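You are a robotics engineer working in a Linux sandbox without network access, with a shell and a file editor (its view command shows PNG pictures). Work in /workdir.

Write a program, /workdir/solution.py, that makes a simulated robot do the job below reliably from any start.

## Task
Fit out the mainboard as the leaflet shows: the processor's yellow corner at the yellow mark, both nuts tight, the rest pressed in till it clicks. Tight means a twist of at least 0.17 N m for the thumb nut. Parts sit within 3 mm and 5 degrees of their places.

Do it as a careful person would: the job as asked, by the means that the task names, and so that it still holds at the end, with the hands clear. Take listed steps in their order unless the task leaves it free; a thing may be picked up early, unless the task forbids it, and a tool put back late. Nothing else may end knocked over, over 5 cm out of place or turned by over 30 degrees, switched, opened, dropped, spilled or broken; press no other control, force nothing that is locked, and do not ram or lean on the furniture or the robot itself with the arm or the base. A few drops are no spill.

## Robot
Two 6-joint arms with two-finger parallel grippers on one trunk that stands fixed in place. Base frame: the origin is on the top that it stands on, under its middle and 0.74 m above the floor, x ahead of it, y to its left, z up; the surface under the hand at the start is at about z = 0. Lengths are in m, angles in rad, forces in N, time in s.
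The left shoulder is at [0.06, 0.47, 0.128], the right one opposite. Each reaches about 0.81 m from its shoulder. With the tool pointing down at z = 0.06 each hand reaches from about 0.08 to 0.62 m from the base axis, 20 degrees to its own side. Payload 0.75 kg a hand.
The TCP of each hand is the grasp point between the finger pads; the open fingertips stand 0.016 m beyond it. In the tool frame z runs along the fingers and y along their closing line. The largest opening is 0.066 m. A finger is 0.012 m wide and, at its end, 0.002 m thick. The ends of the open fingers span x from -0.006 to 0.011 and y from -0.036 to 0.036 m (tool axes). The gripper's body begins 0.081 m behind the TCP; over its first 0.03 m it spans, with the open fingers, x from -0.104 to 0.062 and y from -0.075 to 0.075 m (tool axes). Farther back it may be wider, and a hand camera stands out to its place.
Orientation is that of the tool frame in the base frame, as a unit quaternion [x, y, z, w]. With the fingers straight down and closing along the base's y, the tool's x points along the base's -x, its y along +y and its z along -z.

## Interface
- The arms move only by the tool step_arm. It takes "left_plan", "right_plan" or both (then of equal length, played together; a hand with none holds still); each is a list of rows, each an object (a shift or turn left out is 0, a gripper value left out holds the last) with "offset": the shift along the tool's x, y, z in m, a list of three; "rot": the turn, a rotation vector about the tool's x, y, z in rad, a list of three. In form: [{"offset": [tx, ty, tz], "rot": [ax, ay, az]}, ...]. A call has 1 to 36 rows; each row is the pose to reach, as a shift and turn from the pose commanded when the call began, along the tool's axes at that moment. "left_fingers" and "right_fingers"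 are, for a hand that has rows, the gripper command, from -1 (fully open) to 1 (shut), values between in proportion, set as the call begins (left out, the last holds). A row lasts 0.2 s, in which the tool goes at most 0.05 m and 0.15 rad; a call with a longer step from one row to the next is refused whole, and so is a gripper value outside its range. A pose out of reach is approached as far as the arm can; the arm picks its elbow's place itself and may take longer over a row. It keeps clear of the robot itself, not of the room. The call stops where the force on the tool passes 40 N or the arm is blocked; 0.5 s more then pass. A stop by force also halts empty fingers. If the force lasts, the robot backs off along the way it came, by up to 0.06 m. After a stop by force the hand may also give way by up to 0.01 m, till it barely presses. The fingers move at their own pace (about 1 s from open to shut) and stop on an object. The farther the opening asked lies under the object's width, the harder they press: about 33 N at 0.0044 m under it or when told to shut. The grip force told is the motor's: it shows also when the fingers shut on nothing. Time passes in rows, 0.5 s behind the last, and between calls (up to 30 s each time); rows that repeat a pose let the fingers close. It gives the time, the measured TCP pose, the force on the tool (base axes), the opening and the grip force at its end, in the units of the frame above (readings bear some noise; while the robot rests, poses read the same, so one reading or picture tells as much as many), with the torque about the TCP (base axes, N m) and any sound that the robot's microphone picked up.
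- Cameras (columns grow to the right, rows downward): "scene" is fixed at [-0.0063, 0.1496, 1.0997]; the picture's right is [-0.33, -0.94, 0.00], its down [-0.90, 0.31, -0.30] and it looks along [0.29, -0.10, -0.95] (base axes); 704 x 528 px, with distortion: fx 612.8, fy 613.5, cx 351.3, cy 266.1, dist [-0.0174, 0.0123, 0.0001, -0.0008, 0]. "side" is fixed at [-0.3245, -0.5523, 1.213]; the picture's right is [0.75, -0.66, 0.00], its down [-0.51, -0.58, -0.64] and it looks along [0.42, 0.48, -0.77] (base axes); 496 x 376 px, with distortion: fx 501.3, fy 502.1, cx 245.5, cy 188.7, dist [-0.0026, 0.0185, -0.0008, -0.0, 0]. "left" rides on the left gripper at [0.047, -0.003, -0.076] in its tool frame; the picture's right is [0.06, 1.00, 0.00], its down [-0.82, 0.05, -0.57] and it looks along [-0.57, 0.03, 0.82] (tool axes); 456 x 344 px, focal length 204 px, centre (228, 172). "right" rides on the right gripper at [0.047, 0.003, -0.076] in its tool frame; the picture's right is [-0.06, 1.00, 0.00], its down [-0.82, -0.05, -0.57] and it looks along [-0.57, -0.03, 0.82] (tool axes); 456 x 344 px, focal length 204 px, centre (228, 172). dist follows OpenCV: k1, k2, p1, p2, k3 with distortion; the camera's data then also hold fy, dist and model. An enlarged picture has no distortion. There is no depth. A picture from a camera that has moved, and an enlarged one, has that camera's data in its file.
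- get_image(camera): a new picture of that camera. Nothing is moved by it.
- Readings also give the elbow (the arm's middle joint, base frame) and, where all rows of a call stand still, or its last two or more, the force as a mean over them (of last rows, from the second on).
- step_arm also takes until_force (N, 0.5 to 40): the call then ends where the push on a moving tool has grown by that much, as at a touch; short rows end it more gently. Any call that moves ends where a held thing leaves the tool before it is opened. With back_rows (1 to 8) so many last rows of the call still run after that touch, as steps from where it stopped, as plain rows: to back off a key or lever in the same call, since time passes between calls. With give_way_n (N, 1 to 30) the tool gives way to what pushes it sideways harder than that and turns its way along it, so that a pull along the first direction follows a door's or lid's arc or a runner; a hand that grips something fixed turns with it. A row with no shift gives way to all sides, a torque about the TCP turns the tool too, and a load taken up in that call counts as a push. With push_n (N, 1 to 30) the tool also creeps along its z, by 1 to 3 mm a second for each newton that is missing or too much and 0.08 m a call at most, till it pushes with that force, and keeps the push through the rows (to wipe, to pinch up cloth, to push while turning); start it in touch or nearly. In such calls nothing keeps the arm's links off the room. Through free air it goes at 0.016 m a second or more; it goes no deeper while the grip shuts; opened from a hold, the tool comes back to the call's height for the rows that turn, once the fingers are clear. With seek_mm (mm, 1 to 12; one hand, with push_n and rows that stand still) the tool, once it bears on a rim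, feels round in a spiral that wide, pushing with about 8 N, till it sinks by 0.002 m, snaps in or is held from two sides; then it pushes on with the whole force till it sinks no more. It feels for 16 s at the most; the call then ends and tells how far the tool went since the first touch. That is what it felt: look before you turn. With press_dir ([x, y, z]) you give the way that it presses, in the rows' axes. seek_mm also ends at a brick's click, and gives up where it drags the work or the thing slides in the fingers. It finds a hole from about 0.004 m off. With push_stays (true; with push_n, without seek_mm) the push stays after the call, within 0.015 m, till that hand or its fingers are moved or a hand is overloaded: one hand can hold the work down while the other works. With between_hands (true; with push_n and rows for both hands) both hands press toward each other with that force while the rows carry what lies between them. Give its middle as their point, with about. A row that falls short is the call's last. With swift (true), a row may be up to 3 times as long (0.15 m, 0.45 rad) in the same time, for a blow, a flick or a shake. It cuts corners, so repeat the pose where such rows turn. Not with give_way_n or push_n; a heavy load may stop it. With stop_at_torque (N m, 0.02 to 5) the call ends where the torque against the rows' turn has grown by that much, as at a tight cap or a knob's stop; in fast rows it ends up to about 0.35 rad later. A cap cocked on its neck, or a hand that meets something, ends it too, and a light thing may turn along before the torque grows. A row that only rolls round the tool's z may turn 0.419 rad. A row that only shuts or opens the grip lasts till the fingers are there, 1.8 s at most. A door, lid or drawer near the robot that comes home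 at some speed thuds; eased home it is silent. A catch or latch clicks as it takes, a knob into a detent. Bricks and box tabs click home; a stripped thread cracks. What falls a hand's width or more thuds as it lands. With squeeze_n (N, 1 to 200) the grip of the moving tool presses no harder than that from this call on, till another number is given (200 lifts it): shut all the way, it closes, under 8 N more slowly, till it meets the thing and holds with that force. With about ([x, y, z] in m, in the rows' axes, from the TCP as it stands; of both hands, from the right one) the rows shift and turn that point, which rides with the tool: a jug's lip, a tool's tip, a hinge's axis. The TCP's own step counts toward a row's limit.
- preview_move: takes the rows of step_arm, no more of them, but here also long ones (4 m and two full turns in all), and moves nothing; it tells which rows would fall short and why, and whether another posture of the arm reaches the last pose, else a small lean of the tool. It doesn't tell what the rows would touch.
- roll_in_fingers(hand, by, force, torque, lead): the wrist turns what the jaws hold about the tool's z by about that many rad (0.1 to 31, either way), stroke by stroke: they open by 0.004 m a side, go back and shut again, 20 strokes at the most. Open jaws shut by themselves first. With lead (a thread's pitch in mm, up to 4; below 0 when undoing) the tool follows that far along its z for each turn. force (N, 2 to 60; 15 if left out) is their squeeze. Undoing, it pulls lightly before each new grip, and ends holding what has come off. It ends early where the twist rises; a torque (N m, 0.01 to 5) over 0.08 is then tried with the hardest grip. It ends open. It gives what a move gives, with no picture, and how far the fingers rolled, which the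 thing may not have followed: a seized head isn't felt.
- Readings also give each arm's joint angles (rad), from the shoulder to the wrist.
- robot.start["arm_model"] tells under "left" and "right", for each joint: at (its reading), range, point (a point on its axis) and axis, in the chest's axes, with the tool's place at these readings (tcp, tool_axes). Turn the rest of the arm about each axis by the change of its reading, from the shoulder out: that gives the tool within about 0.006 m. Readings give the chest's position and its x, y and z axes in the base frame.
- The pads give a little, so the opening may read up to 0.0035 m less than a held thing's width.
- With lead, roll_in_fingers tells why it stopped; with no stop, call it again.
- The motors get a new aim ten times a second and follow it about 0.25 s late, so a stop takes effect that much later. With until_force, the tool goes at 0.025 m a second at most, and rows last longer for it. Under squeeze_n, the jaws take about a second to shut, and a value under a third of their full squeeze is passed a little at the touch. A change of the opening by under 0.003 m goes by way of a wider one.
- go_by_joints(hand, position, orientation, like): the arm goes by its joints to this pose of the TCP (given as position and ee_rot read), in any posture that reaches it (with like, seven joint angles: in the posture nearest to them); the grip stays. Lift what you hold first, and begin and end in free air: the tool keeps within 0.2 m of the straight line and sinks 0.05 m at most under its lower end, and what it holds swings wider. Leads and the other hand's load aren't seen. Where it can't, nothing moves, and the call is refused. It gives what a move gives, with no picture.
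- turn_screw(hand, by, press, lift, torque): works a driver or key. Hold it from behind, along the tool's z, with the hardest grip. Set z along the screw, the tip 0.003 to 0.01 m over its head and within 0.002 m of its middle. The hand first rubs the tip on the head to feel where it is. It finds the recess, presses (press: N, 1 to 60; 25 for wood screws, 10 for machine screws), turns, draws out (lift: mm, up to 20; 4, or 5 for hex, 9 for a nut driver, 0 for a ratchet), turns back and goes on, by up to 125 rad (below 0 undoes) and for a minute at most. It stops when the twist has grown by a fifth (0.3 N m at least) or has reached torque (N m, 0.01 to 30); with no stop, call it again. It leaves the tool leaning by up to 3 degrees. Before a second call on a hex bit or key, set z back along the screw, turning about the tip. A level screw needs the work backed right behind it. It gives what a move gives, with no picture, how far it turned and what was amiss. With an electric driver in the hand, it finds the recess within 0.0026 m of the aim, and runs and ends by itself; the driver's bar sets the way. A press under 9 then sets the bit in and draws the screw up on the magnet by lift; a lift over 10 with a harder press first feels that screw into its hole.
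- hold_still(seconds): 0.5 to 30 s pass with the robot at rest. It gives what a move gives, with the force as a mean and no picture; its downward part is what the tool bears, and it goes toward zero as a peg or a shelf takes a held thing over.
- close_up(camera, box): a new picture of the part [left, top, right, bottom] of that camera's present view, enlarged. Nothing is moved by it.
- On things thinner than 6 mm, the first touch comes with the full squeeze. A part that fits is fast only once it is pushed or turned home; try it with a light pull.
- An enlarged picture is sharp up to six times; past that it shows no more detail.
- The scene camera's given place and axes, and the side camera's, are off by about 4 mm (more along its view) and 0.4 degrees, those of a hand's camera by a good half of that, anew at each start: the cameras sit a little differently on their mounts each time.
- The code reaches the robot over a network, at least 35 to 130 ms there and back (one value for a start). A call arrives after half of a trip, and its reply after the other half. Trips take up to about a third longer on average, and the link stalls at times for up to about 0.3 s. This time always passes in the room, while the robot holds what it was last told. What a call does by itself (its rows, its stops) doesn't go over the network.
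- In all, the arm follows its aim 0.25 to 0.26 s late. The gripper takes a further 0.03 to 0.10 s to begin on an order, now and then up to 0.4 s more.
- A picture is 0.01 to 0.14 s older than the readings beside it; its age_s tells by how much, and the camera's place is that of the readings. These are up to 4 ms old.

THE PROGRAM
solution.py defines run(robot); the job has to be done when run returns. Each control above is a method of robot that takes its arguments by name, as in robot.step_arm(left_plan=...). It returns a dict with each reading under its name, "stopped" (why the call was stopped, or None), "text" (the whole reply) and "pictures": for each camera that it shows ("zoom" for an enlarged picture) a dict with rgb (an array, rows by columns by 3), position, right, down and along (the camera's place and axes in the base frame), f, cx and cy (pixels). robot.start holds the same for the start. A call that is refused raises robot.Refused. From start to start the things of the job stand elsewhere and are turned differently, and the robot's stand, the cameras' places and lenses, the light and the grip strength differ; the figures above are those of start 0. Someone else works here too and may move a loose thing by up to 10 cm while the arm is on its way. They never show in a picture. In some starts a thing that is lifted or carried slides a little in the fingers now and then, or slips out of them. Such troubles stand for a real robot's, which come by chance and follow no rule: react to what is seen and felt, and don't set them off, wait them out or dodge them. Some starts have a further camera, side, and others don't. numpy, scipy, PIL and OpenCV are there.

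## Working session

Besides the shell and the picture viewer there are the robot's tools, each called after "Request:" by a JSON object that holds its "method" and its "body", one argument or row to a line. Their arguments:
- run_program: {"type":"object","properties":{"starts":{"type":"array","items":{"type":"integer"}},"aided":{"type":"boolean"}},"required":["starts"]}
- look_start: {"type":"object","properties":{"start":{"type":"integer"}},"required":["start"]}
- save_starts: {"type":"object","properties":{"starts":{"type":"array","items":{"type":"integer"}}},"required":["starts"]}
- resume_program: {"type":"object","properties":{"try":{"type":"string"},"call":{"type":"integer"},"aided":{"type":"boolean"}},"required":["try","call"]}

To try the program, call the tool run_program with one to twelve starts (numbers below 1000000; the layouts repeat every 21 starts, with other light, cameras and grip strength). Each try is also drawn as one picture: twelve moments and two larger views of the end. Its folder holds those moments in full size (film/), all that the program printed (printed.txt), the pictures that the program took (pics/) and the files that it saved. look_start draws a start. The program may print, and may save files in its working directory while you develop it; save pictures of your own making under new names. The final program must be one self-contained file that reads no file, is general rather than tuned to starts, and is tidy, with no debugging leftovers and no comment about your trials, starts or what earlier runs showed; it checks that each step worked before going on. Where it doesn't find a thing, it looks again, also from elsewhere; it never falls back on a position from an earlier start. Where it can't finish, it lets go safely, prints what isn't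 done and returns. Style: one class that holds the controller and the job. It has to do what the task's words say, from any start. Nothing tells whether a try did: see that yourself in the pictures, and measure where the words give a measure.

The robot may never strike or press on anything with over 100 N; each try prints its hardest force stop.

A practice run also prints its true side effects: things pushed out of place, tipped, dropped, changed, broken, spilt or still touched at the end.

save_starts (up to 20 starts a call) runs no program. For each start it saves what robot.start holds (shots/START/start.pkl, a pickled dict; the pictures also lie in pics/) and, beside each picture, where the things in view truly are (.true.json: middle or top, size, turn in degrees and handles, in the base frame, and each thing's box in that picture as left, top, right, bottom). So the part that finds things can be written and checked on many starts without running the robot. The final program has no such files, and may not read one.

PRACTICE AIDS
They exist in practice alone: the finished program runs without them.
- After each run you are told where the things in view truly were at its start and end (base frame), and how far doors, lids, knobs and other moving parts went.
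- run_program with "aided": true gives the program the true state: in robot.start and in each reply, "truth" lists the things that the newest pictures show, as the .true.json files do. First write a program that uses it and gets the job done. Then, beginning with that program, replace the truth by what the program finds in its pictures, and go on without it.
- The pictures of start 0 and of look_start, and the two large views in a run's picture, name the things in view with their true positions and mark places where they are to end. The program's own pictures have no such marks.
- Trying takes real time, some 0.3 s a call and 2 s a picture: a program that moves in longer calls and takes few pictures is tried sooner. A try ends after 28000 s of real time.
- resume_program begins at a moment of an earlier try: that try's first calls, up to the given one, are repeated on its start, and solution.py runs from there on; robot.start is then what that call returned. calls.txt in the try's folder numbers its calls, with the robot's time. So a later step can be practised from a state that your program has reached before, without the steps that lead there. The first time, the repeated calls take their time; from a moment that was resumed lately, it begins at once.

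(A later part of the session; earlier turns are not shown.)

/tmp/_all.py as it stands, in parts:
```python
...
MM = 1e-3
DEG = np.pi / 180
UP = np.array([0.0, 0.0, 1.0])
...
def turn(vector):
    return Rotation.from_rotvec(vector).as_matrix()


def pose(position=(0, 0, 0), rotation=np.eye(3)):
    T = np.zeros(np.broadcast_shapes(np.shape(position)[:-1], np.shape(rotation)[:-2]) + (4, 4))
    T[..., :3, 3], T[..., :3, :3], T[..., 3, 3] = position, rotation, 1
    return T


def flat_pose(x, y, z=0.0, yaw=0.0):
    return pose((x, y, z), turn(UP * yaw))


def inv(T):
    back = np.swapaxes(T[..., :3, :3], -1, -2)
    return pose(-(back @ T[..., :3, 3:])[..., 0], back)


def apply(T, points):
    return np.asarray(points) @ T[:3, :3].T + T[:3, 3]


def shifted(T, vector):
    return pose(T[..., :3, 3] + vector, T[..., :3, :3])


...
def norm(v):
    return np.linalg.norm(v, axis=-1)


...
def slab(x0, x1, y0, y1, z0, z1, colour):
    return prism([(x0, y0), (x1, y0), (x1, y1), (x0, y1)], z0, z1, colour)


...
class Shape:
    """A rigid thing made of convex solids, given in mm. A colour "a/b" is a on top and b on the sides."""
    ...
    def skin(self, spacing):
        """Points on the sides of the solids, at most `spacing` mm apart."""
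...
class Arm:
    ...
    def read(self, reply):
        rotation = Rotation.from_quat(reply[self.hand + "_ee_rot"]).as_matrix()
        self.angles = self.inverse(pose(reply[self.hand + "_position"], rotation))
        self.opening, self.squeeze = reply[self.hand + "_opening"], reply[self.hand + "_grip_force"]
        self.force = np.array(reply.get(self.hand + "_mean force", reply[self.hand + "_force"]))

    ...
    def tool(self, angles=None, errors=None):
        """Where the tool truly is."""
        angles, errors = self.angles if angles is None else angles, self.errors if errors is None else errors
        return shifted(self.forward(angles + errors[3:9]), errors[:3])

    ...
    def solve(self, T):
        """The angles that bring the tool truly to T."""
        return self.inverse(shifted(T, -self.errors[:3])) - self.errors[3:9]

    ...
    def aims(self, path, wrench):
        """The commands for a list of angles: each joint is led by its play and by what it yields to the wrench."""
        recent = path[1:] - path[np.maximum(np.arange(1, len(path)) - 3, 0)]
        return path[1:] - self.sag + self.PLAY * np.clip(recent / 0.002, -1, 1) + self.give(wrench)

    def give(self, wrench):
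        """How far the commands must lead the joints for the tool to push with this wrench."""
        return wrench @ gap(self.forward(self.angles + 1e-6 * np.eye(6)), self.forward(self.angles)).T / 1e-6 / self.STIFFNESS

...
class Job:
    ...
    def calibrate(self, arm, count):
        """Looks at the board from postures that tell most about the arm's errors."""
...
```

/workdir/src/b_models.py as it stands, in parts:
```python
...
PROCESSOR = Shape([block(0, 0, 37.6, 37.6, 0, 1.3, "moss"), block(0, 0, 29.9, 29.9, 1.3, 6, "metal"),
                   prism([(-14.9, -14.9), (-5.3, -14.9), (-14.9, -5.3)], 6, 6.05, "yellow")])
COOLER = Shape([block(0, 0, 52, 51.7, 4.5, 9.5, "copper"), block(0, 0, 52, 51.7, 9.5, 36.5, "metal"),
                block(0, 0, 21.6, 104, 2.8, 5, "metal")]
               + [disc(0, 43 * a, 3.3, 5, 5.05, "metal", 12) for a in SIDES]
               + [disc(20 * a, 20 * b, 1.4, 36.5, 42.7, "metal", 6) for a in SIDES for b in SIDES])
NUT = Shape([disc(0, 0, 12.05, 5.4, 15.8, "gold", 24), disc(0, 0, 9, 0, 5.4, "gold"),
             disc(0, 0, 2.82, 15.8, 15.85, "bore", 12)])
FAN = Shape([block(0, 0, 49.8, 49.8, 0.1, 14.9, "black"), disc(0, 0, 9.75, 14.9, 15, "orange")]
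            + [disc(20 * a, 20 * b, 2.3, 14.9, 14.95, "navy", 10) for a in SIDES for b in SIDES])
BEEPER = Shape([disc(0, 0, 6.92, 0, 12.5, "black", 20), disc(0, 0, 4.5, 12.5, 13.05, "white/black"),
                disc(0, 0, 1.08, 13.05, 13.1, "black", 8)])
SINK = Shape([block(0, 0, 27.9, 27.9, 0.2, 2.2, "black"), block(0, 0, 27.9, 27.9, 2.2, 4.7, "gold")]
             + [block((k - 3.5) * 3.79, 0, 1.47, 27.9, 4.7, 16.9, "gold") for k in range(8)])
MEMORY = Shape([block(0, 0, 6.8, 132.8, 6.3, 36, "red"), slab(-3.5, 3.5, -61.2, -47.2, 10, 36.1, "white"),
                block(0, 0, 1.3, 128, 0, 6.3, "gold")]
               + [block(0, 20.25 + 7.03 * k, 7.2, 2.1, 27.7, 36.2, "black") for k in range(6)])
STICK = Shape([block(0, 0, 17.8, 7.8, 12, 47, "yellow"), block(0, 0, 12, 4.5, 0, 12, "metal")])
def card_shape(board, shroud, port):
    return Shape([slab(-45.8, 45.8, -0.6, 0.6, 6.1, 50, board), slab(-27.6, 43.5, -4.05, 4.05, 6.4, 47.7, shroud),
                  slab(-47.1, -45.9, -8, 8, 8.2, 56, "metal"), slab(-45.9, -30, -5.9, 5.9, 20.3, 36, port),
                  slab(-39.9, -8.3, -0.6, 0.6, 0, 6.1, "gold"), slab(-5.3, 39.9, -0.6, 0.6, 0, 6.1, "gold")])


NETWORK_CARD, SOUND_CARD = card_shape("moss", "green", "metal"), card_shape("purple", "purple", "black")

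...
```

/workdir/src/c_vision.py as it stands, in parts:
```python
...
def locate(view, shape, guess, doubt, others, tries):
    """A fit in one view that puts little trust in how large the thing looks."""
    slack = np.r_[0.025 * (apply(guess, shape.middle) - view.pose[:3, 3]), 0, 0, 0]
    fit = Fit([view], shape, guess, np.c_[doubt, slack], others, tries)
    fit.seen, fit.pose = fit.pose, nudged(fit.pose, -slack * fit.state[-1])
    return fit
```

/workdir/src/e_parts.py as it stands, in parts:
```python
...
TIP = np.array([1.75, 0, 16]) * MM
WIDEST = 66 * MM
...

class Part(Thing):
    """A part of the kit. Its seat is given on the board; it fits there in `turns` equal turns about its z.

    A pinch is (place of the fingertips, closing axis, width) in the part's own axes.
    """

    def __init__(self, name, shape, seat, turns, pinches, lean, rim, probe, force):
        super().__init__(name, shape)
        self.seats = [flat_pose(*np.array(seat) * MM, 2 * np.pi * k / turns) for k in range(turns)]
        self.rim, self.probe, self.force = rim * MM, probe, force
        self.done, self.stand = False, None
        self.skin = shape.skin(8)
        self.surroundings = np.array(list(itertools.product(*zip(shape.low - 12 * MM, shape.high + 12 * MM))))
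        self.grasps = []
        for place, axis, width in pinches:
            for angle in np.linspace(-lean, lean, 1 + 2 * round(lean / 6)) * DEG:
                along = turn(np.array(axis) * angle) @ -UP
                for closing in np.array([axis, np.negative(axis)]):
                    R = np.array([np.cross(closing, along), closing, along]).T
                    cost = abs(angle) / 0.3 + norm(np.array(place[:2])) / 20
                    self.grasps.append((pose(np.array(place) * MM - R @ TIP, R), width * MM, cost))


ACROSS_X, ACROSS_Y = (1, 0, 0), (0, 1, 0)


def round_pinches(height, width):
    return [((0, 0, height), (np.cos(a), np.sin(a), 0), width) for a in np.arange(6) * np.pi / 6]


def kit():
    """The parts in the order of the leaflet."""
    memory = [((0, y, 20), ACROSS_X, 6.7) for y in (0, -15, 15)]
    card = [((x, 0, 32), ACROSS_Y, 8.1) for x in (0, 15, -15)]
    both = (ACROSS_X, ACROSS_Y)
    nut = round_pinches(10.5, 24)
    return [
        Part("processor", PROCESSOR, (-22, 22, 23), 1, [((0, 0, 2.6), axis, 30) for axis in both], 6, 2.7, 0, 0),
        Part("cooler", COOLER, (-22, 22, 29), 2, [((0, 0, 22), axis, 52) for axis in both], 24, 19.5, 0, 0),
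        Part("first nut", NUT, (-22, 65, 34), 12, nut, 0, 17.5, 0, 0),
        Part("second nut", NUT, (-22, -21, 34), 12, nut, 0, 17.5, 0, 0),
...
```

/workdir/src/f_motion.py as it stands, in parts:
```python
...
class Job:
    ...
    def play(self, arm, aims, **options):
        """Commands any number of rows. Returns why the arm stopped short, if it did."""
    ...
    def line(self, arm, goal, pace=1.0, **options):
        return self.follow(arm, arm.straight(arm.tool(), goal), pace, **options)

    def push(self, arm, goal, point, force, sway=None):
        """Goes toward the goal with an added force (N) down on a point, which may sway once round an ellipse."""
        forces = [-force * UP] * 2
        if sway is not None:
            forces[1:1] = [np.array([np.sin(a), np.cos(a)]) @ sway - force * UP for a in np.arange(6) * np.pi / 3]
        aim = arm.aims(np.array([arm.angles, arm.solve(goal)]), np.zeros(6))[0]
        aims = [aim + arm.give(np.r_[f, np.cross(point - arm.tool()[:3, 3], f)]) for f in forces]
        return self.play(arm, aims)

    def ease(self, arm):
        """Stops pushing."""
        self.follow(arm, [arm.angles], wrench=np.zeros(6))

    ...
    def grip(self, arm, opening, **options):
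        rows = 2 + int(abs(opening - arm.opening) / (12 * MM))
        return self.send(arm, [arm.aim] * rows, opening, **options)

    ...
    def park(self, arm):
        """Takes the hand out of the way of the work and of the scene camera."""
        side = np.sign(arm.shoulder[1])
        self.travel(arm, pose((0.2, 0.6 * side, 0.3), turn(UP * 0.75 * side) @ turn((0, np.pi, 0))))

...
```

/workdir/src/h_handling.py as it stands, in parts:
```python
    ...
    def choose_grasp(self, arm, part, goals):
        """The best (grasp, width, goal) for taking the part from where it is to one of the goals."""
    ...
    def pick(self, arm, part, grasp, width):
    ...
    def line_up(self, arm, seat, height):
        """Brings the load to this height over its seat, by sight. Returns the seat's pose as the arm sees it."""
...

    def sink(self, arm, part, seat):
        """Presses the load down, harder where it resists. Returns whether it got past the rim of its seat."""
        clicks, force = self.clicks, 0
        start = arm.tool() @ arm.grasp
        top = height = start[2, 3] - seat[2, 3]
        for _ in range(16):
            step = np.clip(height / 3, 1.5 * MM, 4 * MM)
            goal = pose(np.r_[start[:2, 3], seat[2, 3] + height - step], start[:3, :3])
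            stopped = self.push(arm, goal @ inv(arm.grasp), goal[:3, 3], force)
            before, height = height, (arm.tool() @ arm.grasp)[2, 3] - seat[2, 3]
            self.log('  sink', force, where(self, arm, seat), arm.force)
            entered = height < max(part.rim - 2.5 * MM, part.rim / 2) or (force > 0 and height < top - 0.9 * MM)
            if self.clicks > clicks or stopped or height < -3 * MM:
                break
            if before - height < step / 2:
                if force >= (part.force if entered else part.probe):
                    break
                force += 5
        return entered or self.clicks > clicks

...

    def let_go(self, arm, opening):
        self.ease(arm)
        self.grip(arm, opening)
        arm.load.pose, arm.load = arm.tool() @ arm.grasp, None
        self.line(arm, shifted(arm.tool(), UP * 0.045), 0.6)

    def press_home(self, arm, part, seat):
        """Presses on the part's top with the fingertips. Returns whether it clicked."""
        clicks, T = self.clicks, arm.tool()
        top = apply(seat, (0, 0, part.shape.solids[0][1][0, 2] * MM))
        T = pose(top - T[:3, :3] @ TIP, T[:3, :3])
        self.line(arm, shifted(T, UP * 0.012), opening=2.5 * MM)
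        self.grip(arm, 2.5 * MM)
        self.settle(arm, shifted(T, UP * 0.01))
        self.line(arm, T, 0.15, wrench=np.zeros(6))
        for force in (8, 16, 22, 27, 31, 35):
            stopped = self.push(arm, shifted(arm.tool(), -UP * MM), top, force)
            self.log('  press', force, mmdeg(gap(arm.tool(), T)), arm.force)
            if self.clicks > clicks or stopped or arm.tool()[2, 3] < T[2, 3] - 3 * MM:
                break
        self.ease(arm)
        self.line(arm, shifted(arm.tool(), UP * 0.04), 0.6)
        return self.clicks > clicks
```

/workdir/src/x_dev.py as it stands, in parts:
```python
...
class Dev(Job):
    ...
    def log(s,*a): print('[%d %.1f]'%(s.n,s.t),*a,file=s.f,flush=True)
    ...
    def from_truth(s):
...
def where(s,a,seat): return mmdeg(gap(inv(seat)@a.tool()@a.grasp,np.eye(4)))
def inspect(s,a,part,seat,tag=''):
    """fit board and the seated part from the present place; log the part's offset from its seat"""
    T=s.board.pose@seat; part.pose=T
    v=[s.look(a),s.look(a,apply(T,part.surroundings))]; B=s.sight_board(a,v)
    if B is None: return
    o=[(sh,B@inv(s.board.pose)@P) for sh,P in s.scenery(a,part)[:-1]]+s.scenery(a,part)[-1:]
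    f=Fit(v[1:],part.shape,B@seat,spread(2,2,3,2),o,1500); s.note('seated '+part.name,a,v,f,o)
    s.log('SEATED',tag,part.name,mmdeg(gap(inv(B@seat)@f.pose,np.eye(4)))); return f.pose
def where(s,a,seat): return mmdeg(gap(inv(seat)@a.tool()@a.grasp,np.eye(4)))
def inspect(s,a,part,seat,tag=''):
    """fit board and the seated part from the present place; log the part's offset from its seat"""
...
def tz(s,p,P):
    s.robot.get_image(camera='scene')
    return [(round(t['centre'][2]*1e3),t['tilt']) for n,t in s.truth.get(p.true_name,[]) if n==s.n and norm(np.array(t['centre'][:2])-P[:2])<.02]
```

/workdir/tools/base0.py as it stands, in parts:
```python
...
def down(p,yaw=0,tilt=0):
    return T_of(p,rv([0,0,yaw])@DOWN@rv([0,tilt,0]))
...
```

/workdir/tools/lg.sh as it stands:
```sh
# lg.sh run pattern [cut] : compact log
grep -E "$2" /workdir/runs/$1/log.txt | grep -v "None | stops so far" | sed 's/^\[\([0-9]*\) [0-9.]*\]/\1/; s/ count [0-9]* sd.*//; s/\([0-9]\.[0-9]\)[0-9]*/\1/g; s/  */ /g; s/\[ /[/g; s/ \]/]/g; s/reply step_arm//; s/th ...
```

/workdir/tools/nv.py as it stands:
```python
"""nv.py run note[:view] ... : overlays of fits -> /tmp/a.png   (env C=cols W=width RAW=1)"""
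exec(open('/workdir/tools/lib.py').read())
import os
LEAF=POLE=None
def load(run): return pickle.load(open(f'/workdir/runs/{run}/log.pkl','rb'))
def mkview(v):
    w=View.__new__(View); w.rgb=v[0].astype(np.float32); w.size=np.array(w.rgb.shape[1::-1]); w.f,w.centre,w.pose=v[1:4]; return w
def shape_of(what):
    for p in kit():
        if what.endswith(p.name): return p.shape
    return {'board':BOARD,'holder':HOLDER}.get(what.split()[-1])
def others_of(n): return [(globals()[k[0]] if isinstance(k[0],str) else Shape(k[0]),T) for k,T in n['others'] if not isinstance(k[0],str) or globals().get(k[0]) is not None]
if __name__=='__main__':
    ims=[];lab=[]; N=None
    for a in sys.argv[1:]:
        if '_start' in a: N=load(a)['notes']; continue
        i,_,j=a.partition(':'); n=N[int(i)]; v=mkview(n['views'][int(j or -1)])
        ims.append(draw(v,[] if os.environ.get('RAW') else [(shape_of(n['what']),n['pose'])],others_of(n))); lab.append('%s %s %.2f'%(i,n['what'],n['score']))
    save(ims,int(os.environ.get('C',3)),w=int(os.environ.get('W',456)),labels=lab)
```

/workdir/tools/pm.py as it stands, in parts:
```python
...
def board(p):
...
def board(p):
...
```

View /tmp/a.png

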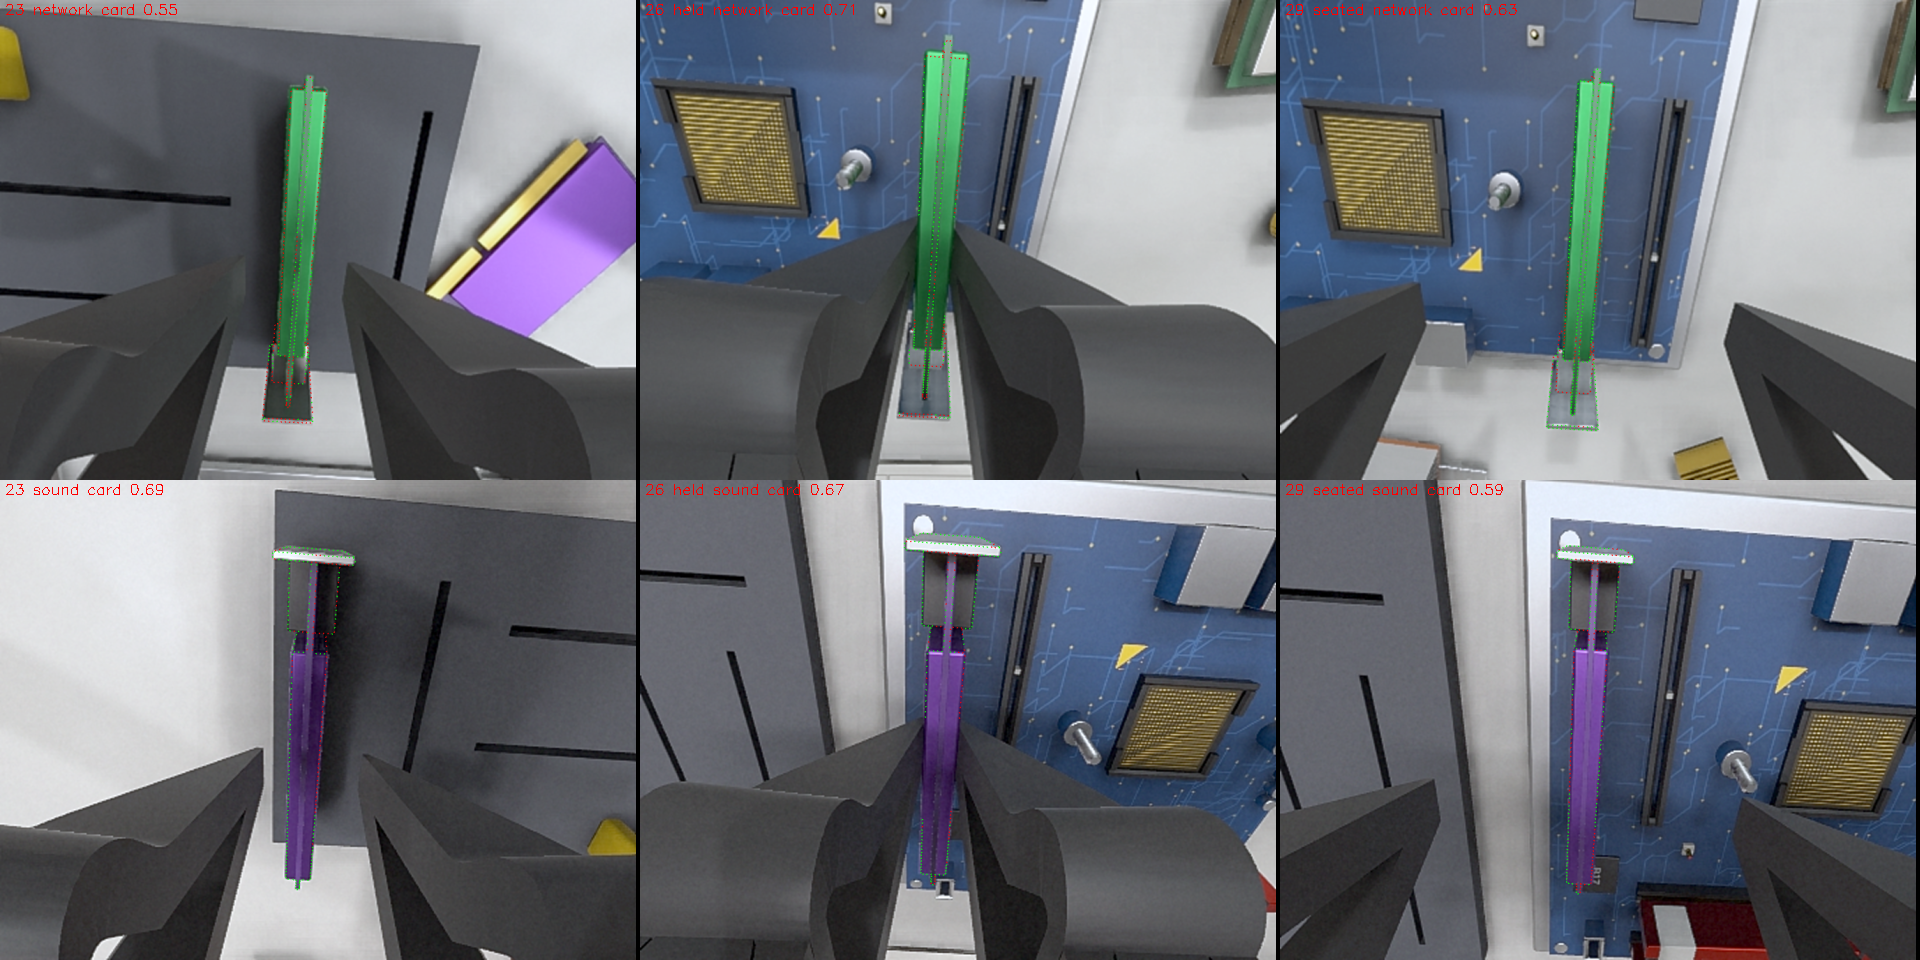

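```bash
cd /workdir && python3 - <<'E'
p='src/b_models.py'; s=open(p).read()
a=s.index('    return Shape([slab(-45.8'); b=s.index('NETWORK_CARD, SOUND')
s=s[:a]+'''    return Shape([slab(-46, 46, -0.6, 0.6, 6, 50, board), slab(-27.9, 43.9, -4, 4, 6.3, 47.9, shroud),
                  slab(-47.2, -46, -8, 8, 8, 56, "metal"), slab(-46, -30, -5.9, 5.9, 20.1, 36, port),
                  slab(-40, -8.4, -0.6, 0.6, 0, 6, "gold"), slab(-5.4, 40, -0.6, 0.6, 0, 6, "gold")])


'''+s[b:]
open(p,'w').write(s)
p='src/c_vision.py'; s=open(p).read()
s=s.replace('''    slack = np.r_[0.025 * (apply''','''    slack = np.r_[0.5 * MM / (shape.high - shape.low).max() * (apply''')
open(p,'w').write(s)

p='src/e_parts.py'; s=open(p).read()
a=s.index('class Part(')
s=s[:a]+'''class Part(Thing):
    """A part of the kit. Its seat is given on the board; it fits there in `turns` equal turns about its z.

    A pinch is (place of the fingertips, closing axis, width) in the part's own axes; the tool may lean about
    the closing axis. `rim` is the height over the seat at which a part rests that has missed it, `force` is
    what makes it click, and `ends` are shifts of the grasp toward the ends of a long part.
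    """

    def __init__(self, name, shape, seat, turns, pinches, lean, rim, force=0, ends=()):
        super().__init__(name, shape)
        self.seats = [flat_pose(*np.array(seat) * MM, 2 * np.pi * k / turns) for k in range(turns)]
        self.rim, self.force, self.ends = rim * MM, force, np.array(ends) * MM
        self.done, self.stand = False, None
        self.skin = shape.skin(8)
        self.surroundings = np.array(list(itertools.product(*zip(shape.low - 12 * MM, shape.high + 12 * MM))))
        self.grasps = grasps_of(pinches, lean)


def grasps_of(pinches, lean):
    """The (pose of the tool on the part, width, cost) of all ways to make these pinches from above."""
    grasps = []
    for place, axis, width in pinches:
        for angle in np.linspace(-lean, lean, 1 + 2 * round(lean / 6)) * DEG:
            along = turn(np.array(axis) * angle) @ -UP
            for closing in np.array([axis, np.negative(axis)]):
                R = np.array([np.cross(closing, along), closing, along]).T
                cost = abs(angle) / 0.3 + norm(np.array(place[:2])) / 20
                grasps.append((pose(np.array(place) * MM - R @ TIP, R), width * MM, cost))
    return grasps


ACROSS_X, ACROSS_Y = (1, 0, 0), (0, 1, 0)


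def round_pinches(height, width):
    return [((0, 0, height), (np.cos(a), np.sin(a), 0), width) for a in np.arange(6) * np.pi / 6]


def square_pinches(height, width):
    return [((0, 0, height), axis, width) for axis in (ACROSS_X, ACROSS_Y)]


def kit():
    """The parts in the order of the leaflet."""
    memory = 1, [((0, y, 15), ACROSS_X, 6.7) for y in (0, -15, 15)], 42, 6.2, 24, [(0, 45, 0), (0, -45, 0)]
    card = 1, [((x, 0, 18), ACROSS_Y, 8) for x in (0, 15, -15)], 42, 6.2, 26, [(-20, 0, 0), (30, 0, 0)]
    nut = 12, round_pinches(10.5, 24), 0, 17.5
    stick = [((0, 0, 30), ACROSS_Y, 7.2), ((0, 0, 30), ACROSS_X, 17)]
    return [
        Part("processor", PROCESSOR, (-22, 22, 23), 1, square_pinches(2.6, 30), 6, 2.7),
        Part("cooler", COOLER, (-22, 22, 29), 2, square_pinches(22, 52), 24, 19.5),
        Part("first nut", NUT, (-22, 65, 34), *nut),
        Part("second nut", NUT, (-22, -21, 34), *nut),
        Part("beeper", BEEPER, (21, -30, 22.5), 12, round_pinches(4, 13.6), 18, 4.7, 15),
        Part("fan", FAN, (-22, 22, 65.5), 4, square_pinches(4, 49.8), 18, 6, 20),
        Part("first memory module", MEMORY, (45, 18, 20.7), *memory),
        Part("second memory module", MEMORY, (75, 18, 20.7), *memory),
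        Part("network card", NETWORK_CARD, (-36, -48, 20.7), *card),
        Part("sound card", SOUND_CARD, (-36, -76, 20.7), *card),
        Part("heat sink", SINK, (37, -69, 20.2), 2, square_pinches(8, 27.9), 24, 1.6, 16),
        Part("boot stick", STICK, (73, -68, 22.5), 2, stick, 42, 10.5, 25),
    ]
'''
open(p,'w').write(s)

p='src/f_motion.py'; s=open(p).read()
a=s.index('    def push(self'); b=s.index('    def ease(')
s=s[:a]+'''    def push(self, arm, goal, force, sway, rounds):
        """Leans on the goal with a force (N) that grows downward and sways round an ellipse, then eases off."""
        aim = arm.aims(np.array([arm.angles, arm.solve(goal)]), np.zeros(6))[0]
        angles = np.arange(6 * rounds) * np.pi / 3
        forces = np.c_[np.sin(angles), np.cos(angles)] @ sway
        forces[:, 2] = -force * np.minimum(np.linspace(0.3, 1.25, len(angles)), 1)
        forces = np.vstack([forces, np.outer([force, force, min(force, 4)], -UP)])
        return self.play(arm, aim + arm.give(np.c_[forces, np.cross(goal[:3, :3] @ TIP, forces)]))

'''+s[b:]
open(p,'w').write(s)

p='src/h_handling.py'; s=open(p).read()
a=s.index('    def sink('); b=s.index('    def let_go(')
s=s[:a]+'''    def offset(self, arm, seat):
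        """Where the load is, in the axes of its seat."""
        return (inv(seat) @ arm.tool() @ arm.grasp)[:3, 3]

    def touch_down(self, arm, seat):
        """Sets the load lightly on its seat, again and again till it lands true. Returns whether it did."""
        part, lead, clicks = arm.load, np.zeros(3), self.clicks
        for _ in range(5):
            over, under = (shifted(seat, lead + UP * (part.rim + z * MM)) @ inv(arm.grasp) for z in (4, -2.5))
            if over[2, 3] > arm.tool()[2, 3] + 2 * MM:
                self.line(arm, shifted(arm.tool(), UP * (over[2, 3] - arm.tool()[2, 3])), 0.4)
                self.line(arm, over, 0.4)
            self.line(arm, under, 0.12, wrench=np.zeros(6))
            miss = self.offset(arm, seat)
            self.log('touch', where(self, arm, seat), arm.force)
            if self.clicks > clicks or abs(miss[:2]).max() < 0.9 * MM:
                return True
            lead[:2] -= 0.4 * (seat[:3, :3] @ miss)[:2]
        return False

    def bear_down(self, arm, seat, force, sway, rounds):
        """Pushes the load down where it stands, swaying it most along its length."""
        size = (arm.load.shape.high - arm.load.shape.low)[:2]
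        sway = seat[:3, :2].T * sway * np.maximum(size / size.max(), 0.35)[:, None]
        here = arm.tool() @ arm.grasp
        stopped = self.push(arm, pose(here[:3, 3] - UP * MM, seat[:3, :3]) @ inv(arm.grasp), force, sway, rounds)
        self.log('  bear', force, where(self, arm, seat), arm.force)
        return stopped

    def shift_grip(self, arm, seat, grasp, width):
        """Takes a new hold on a part that stands in its slot; the loose fingers keep it from falling."""
        self.ease(arm)
        self.grip(arm, width + 5 * MM)
        self.line(arm, shifted(seat, UP * 2.5 * MM) @ grasp, 0.4)
        self.grip(arm, 0)
        arm.grasp = inv(grasp)

    def press_in(self, arm, seat, grasp, width):
        """Presses the load in from where it has touched down. Returns whether it clicked."""
        part, clicks, top = arm.load, self.clicks, self.offset(arm, seat)[2]
        self.bear_down(arm, seat, 4, 5 if len(part.ends) else 2, 1)
        self.bear_down(arm, seat, min(part.force, 20), 4 if len(part.ends) else 2, 3)
        if self.clicks == clicks and self.offset(arm, seat)[2] > top - 1.2 * MM:
            return False
        centred = shifted(grasp, -apply(grasp, TIP) * (1, 1, 0))
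        for shift in [*part.ends, np.zeros(3)]:
            if self.clicks > clicks:
                break
            if len(part.ends):
                self.shift_grip(arm, seat, shifted(centred, shift), width)
            self.bear_down(arm, seat, part.force, 4, 3)
        return self.clicks > clicks

'''+s[b:s.index('    def press_home(')].rstrip()+'\n'
open(p,'w').write(s)
E
cat > /tmp/x5.py <<'E'
def experiment(s):
    s.from_truth(); a=s.left
    s.park(s.right); s.calibrate(a,6); s.log('errors',a.errors*1e3)
    for i,p in enumerate(s.parts[6:10]):
        if p.pose is None or abs(p.pose[2,2])<.9: continue
        try:
            c=s.choose_grasp(a,p,[s.board.pose@x for x in p.seats])
            if c is None: s.log('NO GRASP',p.name); continue
            G,w,goal=c; seat=inv(s.board.pose)@goal; s.log('=====',p.name,'tilt',np.degrees(np.arccos(-G[2,2])),apply(G,TIP)*1e3)
            s.pick(a,p,G,w)
            for k in range(3):
                S=s.line_up(a,seat,p.rim+.005); n=s.clicks
                if s.touch_down(a,S) and (s.clicks>n or s.press_in(a,S,G,w)): break
                s.log('RETRY',tz(s,p,S[:3,3])); s.ease(a); s.line(a,shifted(a.tool(),UP*.03),.3)
            else: s.log('FAILED'); return
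            s.let_go(a,min(w+.005,WIDEST)); s.grip(a,WIDEST); inspect(s,a,p,seat)
        except Trouble as e:
            s.log('TROUBLE',e); 
            if a.load: return
E
python3 tools/build.py src/x_dev.py /tmp/x5.py && bash /tmp/sum.sh 4 17 12 16 && tail -3 /tmp/mock4/log.txt
```

```text
1133 lines
4 first ram 12 second ram 0 network card 0
17 first ram 17 second ram 6 sound card 0
12 first ram 23 second ram 6 sound card 0
16 first ram 29 second ram 17 network card 6
[101 143.6] fit 28 board score 0.80 count 99 sd [0.2 0.2 0.2 0.2 0.2 0.2]
[101 143.6] fit 29 seated network card score 0.80 count 99 sd [0.2 0.2 0.2 0.2 0.2 0.2]
[101 143.6] SEATED  network card [-6.35 -2.11 -6.36 -0.6   0.96  0.3 ] []
```

Request:
{"method": "run_program", "body": {
  "starts": [4,12,16,17],
  "aided": true
}}

```text
start 4: the program ran to its end; ended at 167 s after 105 calls; force stops 0; side effects: rig memory1 is still touched; picture: runs/026_start4/film.png
truly, at the start (base frame, m): mainboard test rig middle [0.269, 0.185, 0.026], turned -89.0 degrees; processor middle [0.285, 0.343, 0.017], turned -80.0 degrees; processor cooler middle [0.297, 0.481, 0.021], turned -97.0 degrees; thumb nut middle [0.473, 0.323, 0.008], turned -121.0 degrees; thumb nut middle [0.434, 0.432, 0.008], turned 133.0 degrees; cooler fan middle [0.525, 0.468, 0.008], turned 151.0 degrees; memory module middle [0.388, 0.02, 0.028], turned -96.0 degrees; memory module middle [0.384, -0.02, 0.028], turned -96.0 degrees; network card middle [0.296, 0.0, 0.038], turned -96.0 degrees; sound card middle [0.393, -0.106, 0.006], turned -180.0 degrees; chip heat sink middle [0.419, 0.348, 0.008], turned 28.0 degrees; boot stick middle [0.38, -0.055, 0.029], turned -96.0 degrees; beeper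 middle [0.072, 0.245, 0.007], turned 167.0 degrees; card holder middle [0.355, -0.007, 0.008], turned -96.0 degrees; ball top middle [0.334, -0.145, 0.016], turned -96.0 degrees; small orange button middle [0.395, -0.185, 0.015], turned -90.0 degrees
truly, at the end (base frame, m): mainboard test rig middle [0.268, 0.186, 0.026], turned -89.0 degrees; processor middle [0.285, 0.343, 0.017], turned -80.0 degrees; processor cooler middle [0.297, 0.481, 0.021], turned -97.0 degrees; thumb nut middle [0.473, 0.323, 0.008], turned -121.0 degrees; thumb nut middle [0.434, 0.432, 0.008], turned 133.0 degrees; cooler fan middle [0.525, 0.468, 0.008], turned 151.0 degrees; memory module middle [0.388, 0.02, 0.028], turned -96.0 degrees; memory module middle [0.286, 0.143, 0.072], turned -89.0 degrees; network card middle [0.296, 0.0, 0.038], turned -96.0 degrees; sound card middle [0.393, -0.106, 0.006], turned -180.0 degrees; chip heat sink middle [0.419, 0.348, 0.008], turned 28.0 degrees; boot stick middle [0.38, -0.055, 0.029], turned -96.0 degrees; beeper middle [0.072, 0.245, 0.007], turned 167.0 degrees; card holder middle [0.355, -0.007, 0.008], turned -96.0 degrees; processor rest middle [0.285, 0.343, 0.007], turned -80.0 degrees; ball top middle [0.334, -0.145, 0.016], turned -96.0 degrees

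start 12: the program ran to its end; ended at 230 s after 131 calls; force stops 0; side effects: rig memory1 is still touched; picture: runs/026_start12/film.png
truly, at the start (base frame, m): mainboard test rig middle [0.347, 0.144, 0.026], turned 2.0 degrees; processor middle [0.186, 0.354, 0.017], turned -63.0 degrees; processor cooler middle [0.298, 0.417, 0.021], turned -86.0 degrees; thumb nut middle [0.36, 0.319, 0.008], turned 170.0 degrees; thumb nut middle [0.458, 0.347, 0.008], turned 109.0 degrees; cooler fan middle [0.45, 0.473, 0.008], turned -121.0 degrees; memory module middle [0.378, -0.014, 0.028], turned -88.0 degrees; memory module middle [0.379, -0.053, 0.028], turned -88.0 degrees; network card middle [0.197, 0.183, 0.006], turned -90.0 degrees; sound card middle [0.249, -0.047, 0.038], turned -88.0 degrees; chip heat sink middle [0.269, 0.497, 0.008], turned 0.0 degrees; boot stick middle [0.38, -0.089, 0.029], turned -88.0 degrees; beeper middle [0.243, 0.33, 0.007], turned -40.0 degrees; arcade stick case middle [0.33, -0.44, 0.026], turned -90.0 degrees; leaflet middle [0.629, -0.44, 0.133], turned -90.0 degrees; shaft sleeve middle [0.395, -0.25, 0.016], turned -90.0 degrees
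truly, at the end (base frame, m): mainboard test rig middle [0.346, 0.145, 0.026], turned 2.0 degrees; processor middle [0.186, 0.354, 0.017], turned -63.0 degrees; processor cooler middle [0.298, 0.417, 0.021], turned -86.0 degrees; thumb nut middle [0.36, 0.319, 0.008], turned 170.0 degrees; thumb nut middle [0.458, 0.347, 0.008], turned 109.0 degrees; cooler fan middle [0.45, 0.473, 0.008], turned -121.0 degrees; memory module middle [0.377, -0.012, 0.028], turned -88.0 degrees; memory module middle [0.39, 0.166, 0.069], turned 2.0 degrees; network card middle [0.197, 0.183, 0.006], turned -90.0 degrees; sound card middle [0.249, -0.046, 0.038], turned -88.0 degrees; chip heat sink middle [0.269, 0.497, 0.008], turned 0.0 degrees; boot stick middle [0.38, -0.088, 0.029], turned -88.0 degrees; beeper middle [0.243, 0.33, 0.007], turned -40.0 degrees; card holder middle [0.349, -0.044, 0.008], turned -88.0 degrees; leaflet middle [0.629, 0.17, 0.133], turned -90.0 degrees; processor rest middle [0.186, 0.354, 0.007], turned -63.0 degrees

start 16: the program ran to its end; ended at 120 s after 81 calls; force stops 0; side effects: rig memory1 is still touched; picture: runs/026_start16/film.png
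truly, at the start (base frame, m): mainboard test rig middle [0.264, 0.17, 0.026], turned 173.0 degrees; processor middle [0.254, 0.336, 0.017], turned -89.0 degrees; processor cooler middle [0.439, 0.1, 0.021], turned -12.0 degrees; thumb nut middle [0.327, 0.378, 0.008], turned -54.0 degrees; thumb nut middle [0.421, 0.453, 0.008], turned 97.0 degrees; cooler fan middle [0.248, 0.458, 0.008], turned 164.0 degrees; memory module middle [0.376, -0.044, 0.028], turned -96.0 degrees; memory module middle [0.373, -0.083, 0.028], turned -96.0 degrees; network card middle [0.284, -0.064, 0.038], turned -96.0 degrees; sound card middle [0.188, -0.043, 0.006], turned -130.0 degrees; chip heat sink middle [0.441, 0.277, 0.008], turned 22.0 degrees; boot stick middle [0.369, -0.119, 0.029], turned -96.0 degrees; beeper middle [0.363, 0.506, 0.007], turned -97.0 degrees; arcade stick case middle [0.33, -0.44, 0.026], turned -90.0 degrees; leaflet middle [0.629, -0.44, 0.133], turned -90.0 degrees; shaft sleeve middle [0.395, -0.25, 0.016], turned -90.0 degrees
truly, at the end (base frame, m): mainboard test rig middle [0.264, 0.17, 0.026], turned 173.0 degrees; processor middle [0.254, 0.336, 0.017], turned -89.0 degrees; processor cooler middle [0.439, 0.1, 0.021], turned -12.0 degrees; thumb nut middle [0.327, 0.378, 0.008], turned -54.0 degrees; thumb nut middle [0.421, 0.453, 0.008], turned 97.0 degrees; cooler fan middle [0.248, 0.458, 0.008], turned 164.0 degrees; memory module middle [0.376, -0.044, 0.028], turned -96.0 degrees; memory module middle [0.217, 0.156, 0.071], turned 173.0 degrees; network card middle [0.284, -0.064, 0.038], turned -96.0 degrees; sound card middle [0.188, -0.043, 0.006], turned -130.0 degrees; chip heat sink middle [0.441, 0.277, 0.008], turned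 22.0 degrees; boot stick middle [0.369, -0.119, 0.029], turned -96.0 degrees; beeper middle [0.363, 0.506, 0.007], turned -97.0 degrees; processor rest middle [0.254, 0.336, 0.007], turned -89.0 degrees; card holder middle [0.344, -0.071, 0.008], turned -96.0 degrees; arcade stick case middle [0.33, -0.44, 0.026], turned -90.0 degrees

start 17: the program ran to its end; ended at 124 s after 81 calls; force stops 0; side effects: rig memory1 is still touched; picture: runs/026_start17/film.png
truly, at the start (base frame, m): mainboard test rig middle [0.25, 0.235, 0.026], turned -172.0 degrees; processor middle [0.268, 0.427, 0.017], turned -82.0 degrees; processor cooler middle [0.447, 0.264, 0.021], turned -30.0 degrees; thumb nut middle [0.486, 0.389, 0.008], turned -80.0 degrees; thumb nut middle [0.379, 0.537, 0.008], turned 63.0 degrees; cooler fan middle [0.253, 0.502, 0.008], turned -72.0 degrees; memory module middle [0.407, 0.012, 0.028], turned -93.0 degrees; memory module middle [0.405, -0.028, 0.028], turned -93.0 degrees; network card middle [0.168, 0.008, 0.006], turned 47.0 degrees; sound card middle [0.276, -0.009, 0.038], turned -93.0 degrees; chip heat sink middle [0.42, 0.483, 0.008], turned 93.0 degrees; boot stick middle [0.403, -0.064, 0.029], turned -93.0 degrees; beeper middle [0.489, 0.433, 0.007], turned 125.0 degrees; arcade stick case middle [0.33, -0.39, 0.026], turned -90.0 degrees; leaflet middle [0.629, -0.39, 0.133], turned -90.0 degrees; processor rest middle [0.268, 0.427, 0.007], turned -82.0 degrees
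truly, at the end (base frame, m): mainboard test rig middle [0.25, 0.235, 0.026], turned -172.0 degrees; processor middle [0.268, 0.427, 0.017], turned -82.0 degrees; processor cooler middle [0.447, 0.264, 0.021], turned -30.0 degrees; thumb nut middle [0.486, 0.389, 0.008], turned -80.0 degrees; thumb nut middle [0.379, 0.537, 0.008], turned 63.0 degrees; cooler fan middle [0.253, 0.502, 0.008], turned -72.0 degrees; memory module middle [0.407, 0.012, 0.028], turned -93.0 degrees; memory module middle [0.208, 0.21, 0.073], turned -172.0 degrees; network card middle [0.168, 0.008, 0.006], turned 47.0 degrees; sound card middle [0.276, -0.009, 0.038], turned -93.0 degrees; chip heat sink middle [0.42, 0.483, 0.008], turned 93.0 degrees; boot stick middle [0.403, -0.064, 0.029], turned -93.0 degrees; beeper middle [0.489, 0.433, 0.007], turned 125.0 degrees; processor rest middle [0.268, 0.427, 0.007], turned -82.0 degrees; card holder middle [0.375, -0.016, 0.008], turned -93.0 degrees; ball top middle [0.33, -0.125, 0.016], turned -90.0 degrees
```

```bash
cd /workdir && for r in 4 12 16 17; do echo "-- $r"; bash tools/lg.sh 026_start$r "====|touch|bear|snap|FAIL|stop|TROU|RETRY|SEATED" 100 | head -48; done
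```

```text
-- 4
19 ===== first memory module tilt 12.0 [0. 0. 15.]
42 touch [0.6 0.4 6.7 0.2 -0.3 -0.1] [-0.7 0.7 6.6]
43 bear 4 [0.4 0.2 5.0 0.0 0.0 0.0] [-1.2 2.7 3.6]
44 bear 20 [0.4 0.1 4.5 -0.0 -0.0 0.0] [0.4 -1. 8.1]
49 bear 24 [-0.0 -1.3 0.6 0.0 -0.0 0.1] [0.3 -0.3 3.1]
54 bear 24 [0.0 -0.6 1.1 -0.6 -0.5 0.1] [1.6 -3.8 2.2]
59 bear 24 [-0.0 -0.5 -0. -0.1 -0.1 0.3] [-0.4 0.8 7.6]
60 RETRY [(41, 2)]
76 touch [1.2 1.4 6.7 0.3 -0.3 -0.1] [-1.6 1.4 5.5]
79 touch [1.3 0.4 6.8 0.1 -0.3 -0.1] [-0.8 0.1 6.1]
82 touch [0.5 0.0 6.4 0.2 -0.4 0.1] [-0.5 1.8 6.8]
83 bear 4 [0.5 -0.0 6.2 0.0 0.1 -0.1] [-2.7 3.4 6.5]
84 bear 20 [0.3 -0.1 5.5 -0.1 -0.2 0.2] [-0.6 0.3 1.2]
85 RETRY [(43, 1)]
97 touch [0.7 0.9 5.3 0.0 -0.1 -0.0] [-0.1 0.6 3.]
100 touch [0.3 0.2 5.4 0.0 -0.3 -0.0] [-0.5 -0.6 4.1]
101 bear 4 [0.4 -0.2 5.1 0.1 0.0 0.1] [-3.3 5.2 6.9]
102 bear 20 [0.2 -0.5 4.7 -0.1 -0.1 -0.0] [-2.2 1.5 7.7]
103 RETRY [(42, 2)]
105 FAILED
-- 12
19 ===== first memory module tilt 29.9 [0. 0. 15.]
38 touch [0.1 -0.6 5.5 0.3 -0.2 -0.3] [-3.6 4.9 5.]
39 bear 4 [0.1 -1.1 5.0 0.0 -0.0 -0.0] [-4.4 4.1 4.2]
40 bear 20 [0.0 -1.1 2.2 -0.2 0.3 0.1] [-3.1 4.2 5.4]
45 bear 24 [-0.0 0.8 -2.3 -0.8 0.2 0.1] [0.9 -2.2 2.7]
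50 bear 24 [0.2 -0.2 -3.7 -0.3 0.6 0.0] [4.9 -9.4 7.4]
55 bear 24 [0.1 -2.3 -0.7 -0.6 0.5 0.4] [-3. 3.5 0.1]
56 RETRY [(41, 2)]
72 touch [0.1 -0.9 6.8 -0.1 -0.2 0.2] [1.2 -2. 1.9]
75 touch [-0.0 -0.3 6.9 -0.3 -0.3 0.1] [-0.3 -0.3 2.]
76 bear 4 [-5.0 -5.2 4.3 -0.3 0.8 -0.4] [-4.3 1.9 1.2]
77 bear 20 [-5.6 -4.9 -0.4 -0.1 0.3 0.1] [-0.6 1.4 0.6]
82 bear 24 [-6.2 -2.1 4.9 -0.5 0.1 0.3] [-1.5 2.1 0.9]
87 bear 24 [-4.8 -3.2 -3.9 -0.1 0.7 0.1] [-2.6 3.3 0.4]
92 bear 24 [-6.7 -0.9 -4.8 -0.2 0.5 0.4] [-1. 2.1 0.6]
93 RETRY [(41, 1)]
108 touch [1.8 -1.3 6.9 -0.2 -0.2 0.0] [1. -1.5 1.7]
111 touch [0.7 -0.2 7.4 -0.1 -0.3 0.0] [1.1 -0.5 2.]
112 bear 4 [-2.5 -2.0 4.1 -0.0 0.5 -0.2] [-2.4 2.7 1.2]
113 bear 20 [-0.3 -4.1 -1.3 -1.0 -0.4 0.1] [5.3 -5.9 -6.5]
118 bear 24 [0.2 -1.2 1.2 -0.6 0.4 0.3] [-1.4 0.7 -0.1]
123 bear 24 [0.6 -1.6 -2.3 -0.8 0.7 0.0] [0.2 -1.3 2.8]
128 bear 24 [0.1 0.7 -1.2 -0.9 0.2 0.0] [-1.8 3.7 -0.4]
129 RETRY [(41, 2)]
131 FAILED
-- 16
20 ===== first memory module tilt 29.9 [0. 0. 15.]
40 touch [-0.1 0. 5.2 0.2 -0.1 0.0] [-0.7 1.4 6.1]
41 bear 4 [-0.3 -0.0 4.7 0.1 -0.1 0.1] [0.4 5.5 10.6]
42 bear 20 [-0.0 -0.5 4.3 0. 0.1 -0.3] [-0.3 3.9 9.9]
43 RETRY [(42, 3)]
59 touch [-0.0 0.9 3.7 0.1 -0.0 -0.1] [1. 0.1 3.]
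60 bear 4 [-0.2 1.8 3.5 0.2 -0.2 0.1] [-0.2 1. 9.2]
61 bear 20 [-0.6 2.8 3.3 0.2 -0.2 -0.1] [-1. 4.6 14.4]
62 RETRY [(43, 3)]
76 touch [-0.1 -0.3 3.5 0.0 0.1 -0.2] [1.5 -0.6 3.]
77 bear 4 [-0.2 -0.6 3.0 0.0 0. 0.2] [-0.0 2.1 7.3]
78 bear 20 [-0.2 -0.1 2.5 0.1 0.2 -0.5] [0.5 2.8 9.3]
79 RETRY [(42, 3)]
81 FAILED
-- 17
20 ===== first memory module tilt 17.9 [0. 0. 15.]
41 touch [0.2 -0.1 5.1 -0.1 -0.0 0.2] [-1.9 3.7 9.]
42 bear 4 [0.1 -0.0 4.9 0.2 -0.0 0.1] [-1.4 1.8 12.2]
43 bear 20 [0.2 -0.3 4.6 -0.2 -0.0 0.0] [-2.4 5.2 9.3]
44 RETRY [(42, 3)]
56 touch [-0. 1.0 5.1 0.1 -0.1 0.1] [-2.1 2.7 9.4]
59 touch [0.1 -0.3 5.3 0.0 -0.0 0.2] [-1.9 3.9 13.1]
60 bear 4 [0.0 -0.3 5.4 -0.1 -0.0 0.0] [-2.0 4.5 11.6]
61 bear 20 [0.2 -0.8 5.1 -0.1 0.1 -0.1] [0.8 0.7 11.5]
62 RETRY [(42, 3)]
73 touch [0.3 1.5 5.0 0.1 -0.1 -0.2] [-1.6 0.4 6.8]
76 touch [0.1 0. 5.1 0.0 -0.0 -0.1] [-1.9 2.8 8.6]
77 bear 4 [0.2 0.2 5. 0.1 -0.1 -0.0] [-0.6 3.4 13.5]
78 bear 20 [0.4 0.0 4.6 -0.0 0.1 -0.2] [-0.6 3.2 14.]
79 RETRY [(42, 3)]
81 FAILED
```

```bash
cd /workdir && cat > /tmp/t1.py <<'E'
exec(open('/workdir/tools/nv.py').read().split("if __name__")[0])
for run in sys.argv[1:]:
    L=load(run); o=[]
    for i,n in enumerate(L['notes']):
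        if not n['what'].startswith('held'): continue
        nm='memory module' if 'memory' in n['what'] else n['what'][5:]; h=18 if 'memory' in nm else 28
        c=apply(n['pose'],(0,0,h*MM)); t=[t for m,t in L['truth'].get(nm,[]) if m==n['n'] and norm(np.array(t['centre'])-c)<.015]
        e=Rotation.from_matrix(n['pose'][:3,:3]).as_euler('ZYX',True)
        if t: o.append('%s%d:t%d(%.1f,%.1f)dz%.1f'%(nm[0],i,t[0]['tilt'],e[2],e[1],(c-t[0]['centre'])[2]*1e3))
    print(run,*o)
E
python3 /tmp/t1.py 022_start{4,12,16,17} 026_start{4,12,16,17}; C=2 W=900 RAW=1 python3 tools/nv.py 022_start16 29 13; python3 - <<'E'
import cv2,numpy as np
a=cv2.imread('/tmp/a.png'); s=cv2.imread('/workdir/runs/023_start16/side.png')
cv2.imwrite('/tmp/b.png',np.hstack([cv2.resize(x,(600,600),interpolation=cv2.INTER_CUBIC) for x in (a[320:400,480:560],a[250:330,1090:1170],s[920:1050,450:580])]))
E
```

```text
022_start4 m8:t2(0.1,-1.4)dz-0.3 m10:t1(-0.6,1.9)dz-0.2 m16:t1(0.6,0.2)dz0.7 m18:t1(-0.5,0.6)dz0.8 n24:t2(0.9,-1.3)dz0.4 n26:t0(-0.0,0.1)dz-0.5
022_start12 m8:t1(-0.5,-0.6)dz0.5 m10:t1(0.1,0.5)dz0.1 m16:t1(-1.0,-0.5)dz0.2 m18:t0(0.3,-0.3)dz-0.1 s24:t1(-0.1,1.0)dz0.5 s26:t0(0.2,-0.3)dz0.7
022_start16 m8:t2(0.5,0.9)dz0.3 m10:t1(-0.8,-0.2)dz1.1 m16:t3(0.9,1.1)dz0.2 m18:t1(0.7,-0.2)dz0.8 n24:t2(0.6,-1.8)dz0.3 n26:t3(-0.5,-0.9)dz0.2
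022_start17 m8:t2(-0.4,0.8)dz-0.1 m10:t2(-0.3,-0.1)dz0.4 m16:t2(2.0,0.6)dz-0.5 m18:t0(0.8,-0.2)dz0.0 s24:t2(0.8,-1.8)dz-0.6 s26:t1(-0.0,-0.0)dz-1.4
026_start4 m8:t2(-0.1,-1.9)dz1.0 m10:t1(-0.6,-0.2)dz0.5 m12:t3(0.4,-0.6)dz1.1 m14:t2(-0.2,0.2)dz0.8 m16:t2(-0.4,0.1)dz0.8 m18:t2(-0.2,0.1)dz1.7
026_start12 m8:t0(-0.1,-0.7)dz-0.1 m10:t1(-0.3,0.3)dz-0.2 m12:t6(-5.2,0.1)dz-1.5 m14:t1(-0.0,0.6)dz-0.6 m16:t1(4.9,0.1)dz-5.7 m18:t4(0.3,0.3)dz-4.3
026_start16 m8:t2(-0.2,1.0)dz1.7 m10:t1(-0.2,0.2)dz0.5 m12:t4(1.4,0.2)dz-0.2 m14:t2(-0.6,-0.2)dz-0.4 m16:t3(0.5,0.0)dz-0.8 m18:t3(-0.4,0.3)dz-0.2
026_start17 m8:t2(-0.1,1.0)dz1.0 m10:t2(-0.1,0.0)dz1.6 m12:t4(2.3,-0.1)dz1.5 m14:t2(-0.2,0.2)dz1.6 m16:t4(2.1,-0.1)dz1.4 m18:t2(-0.2,0.3)dz1.4
```

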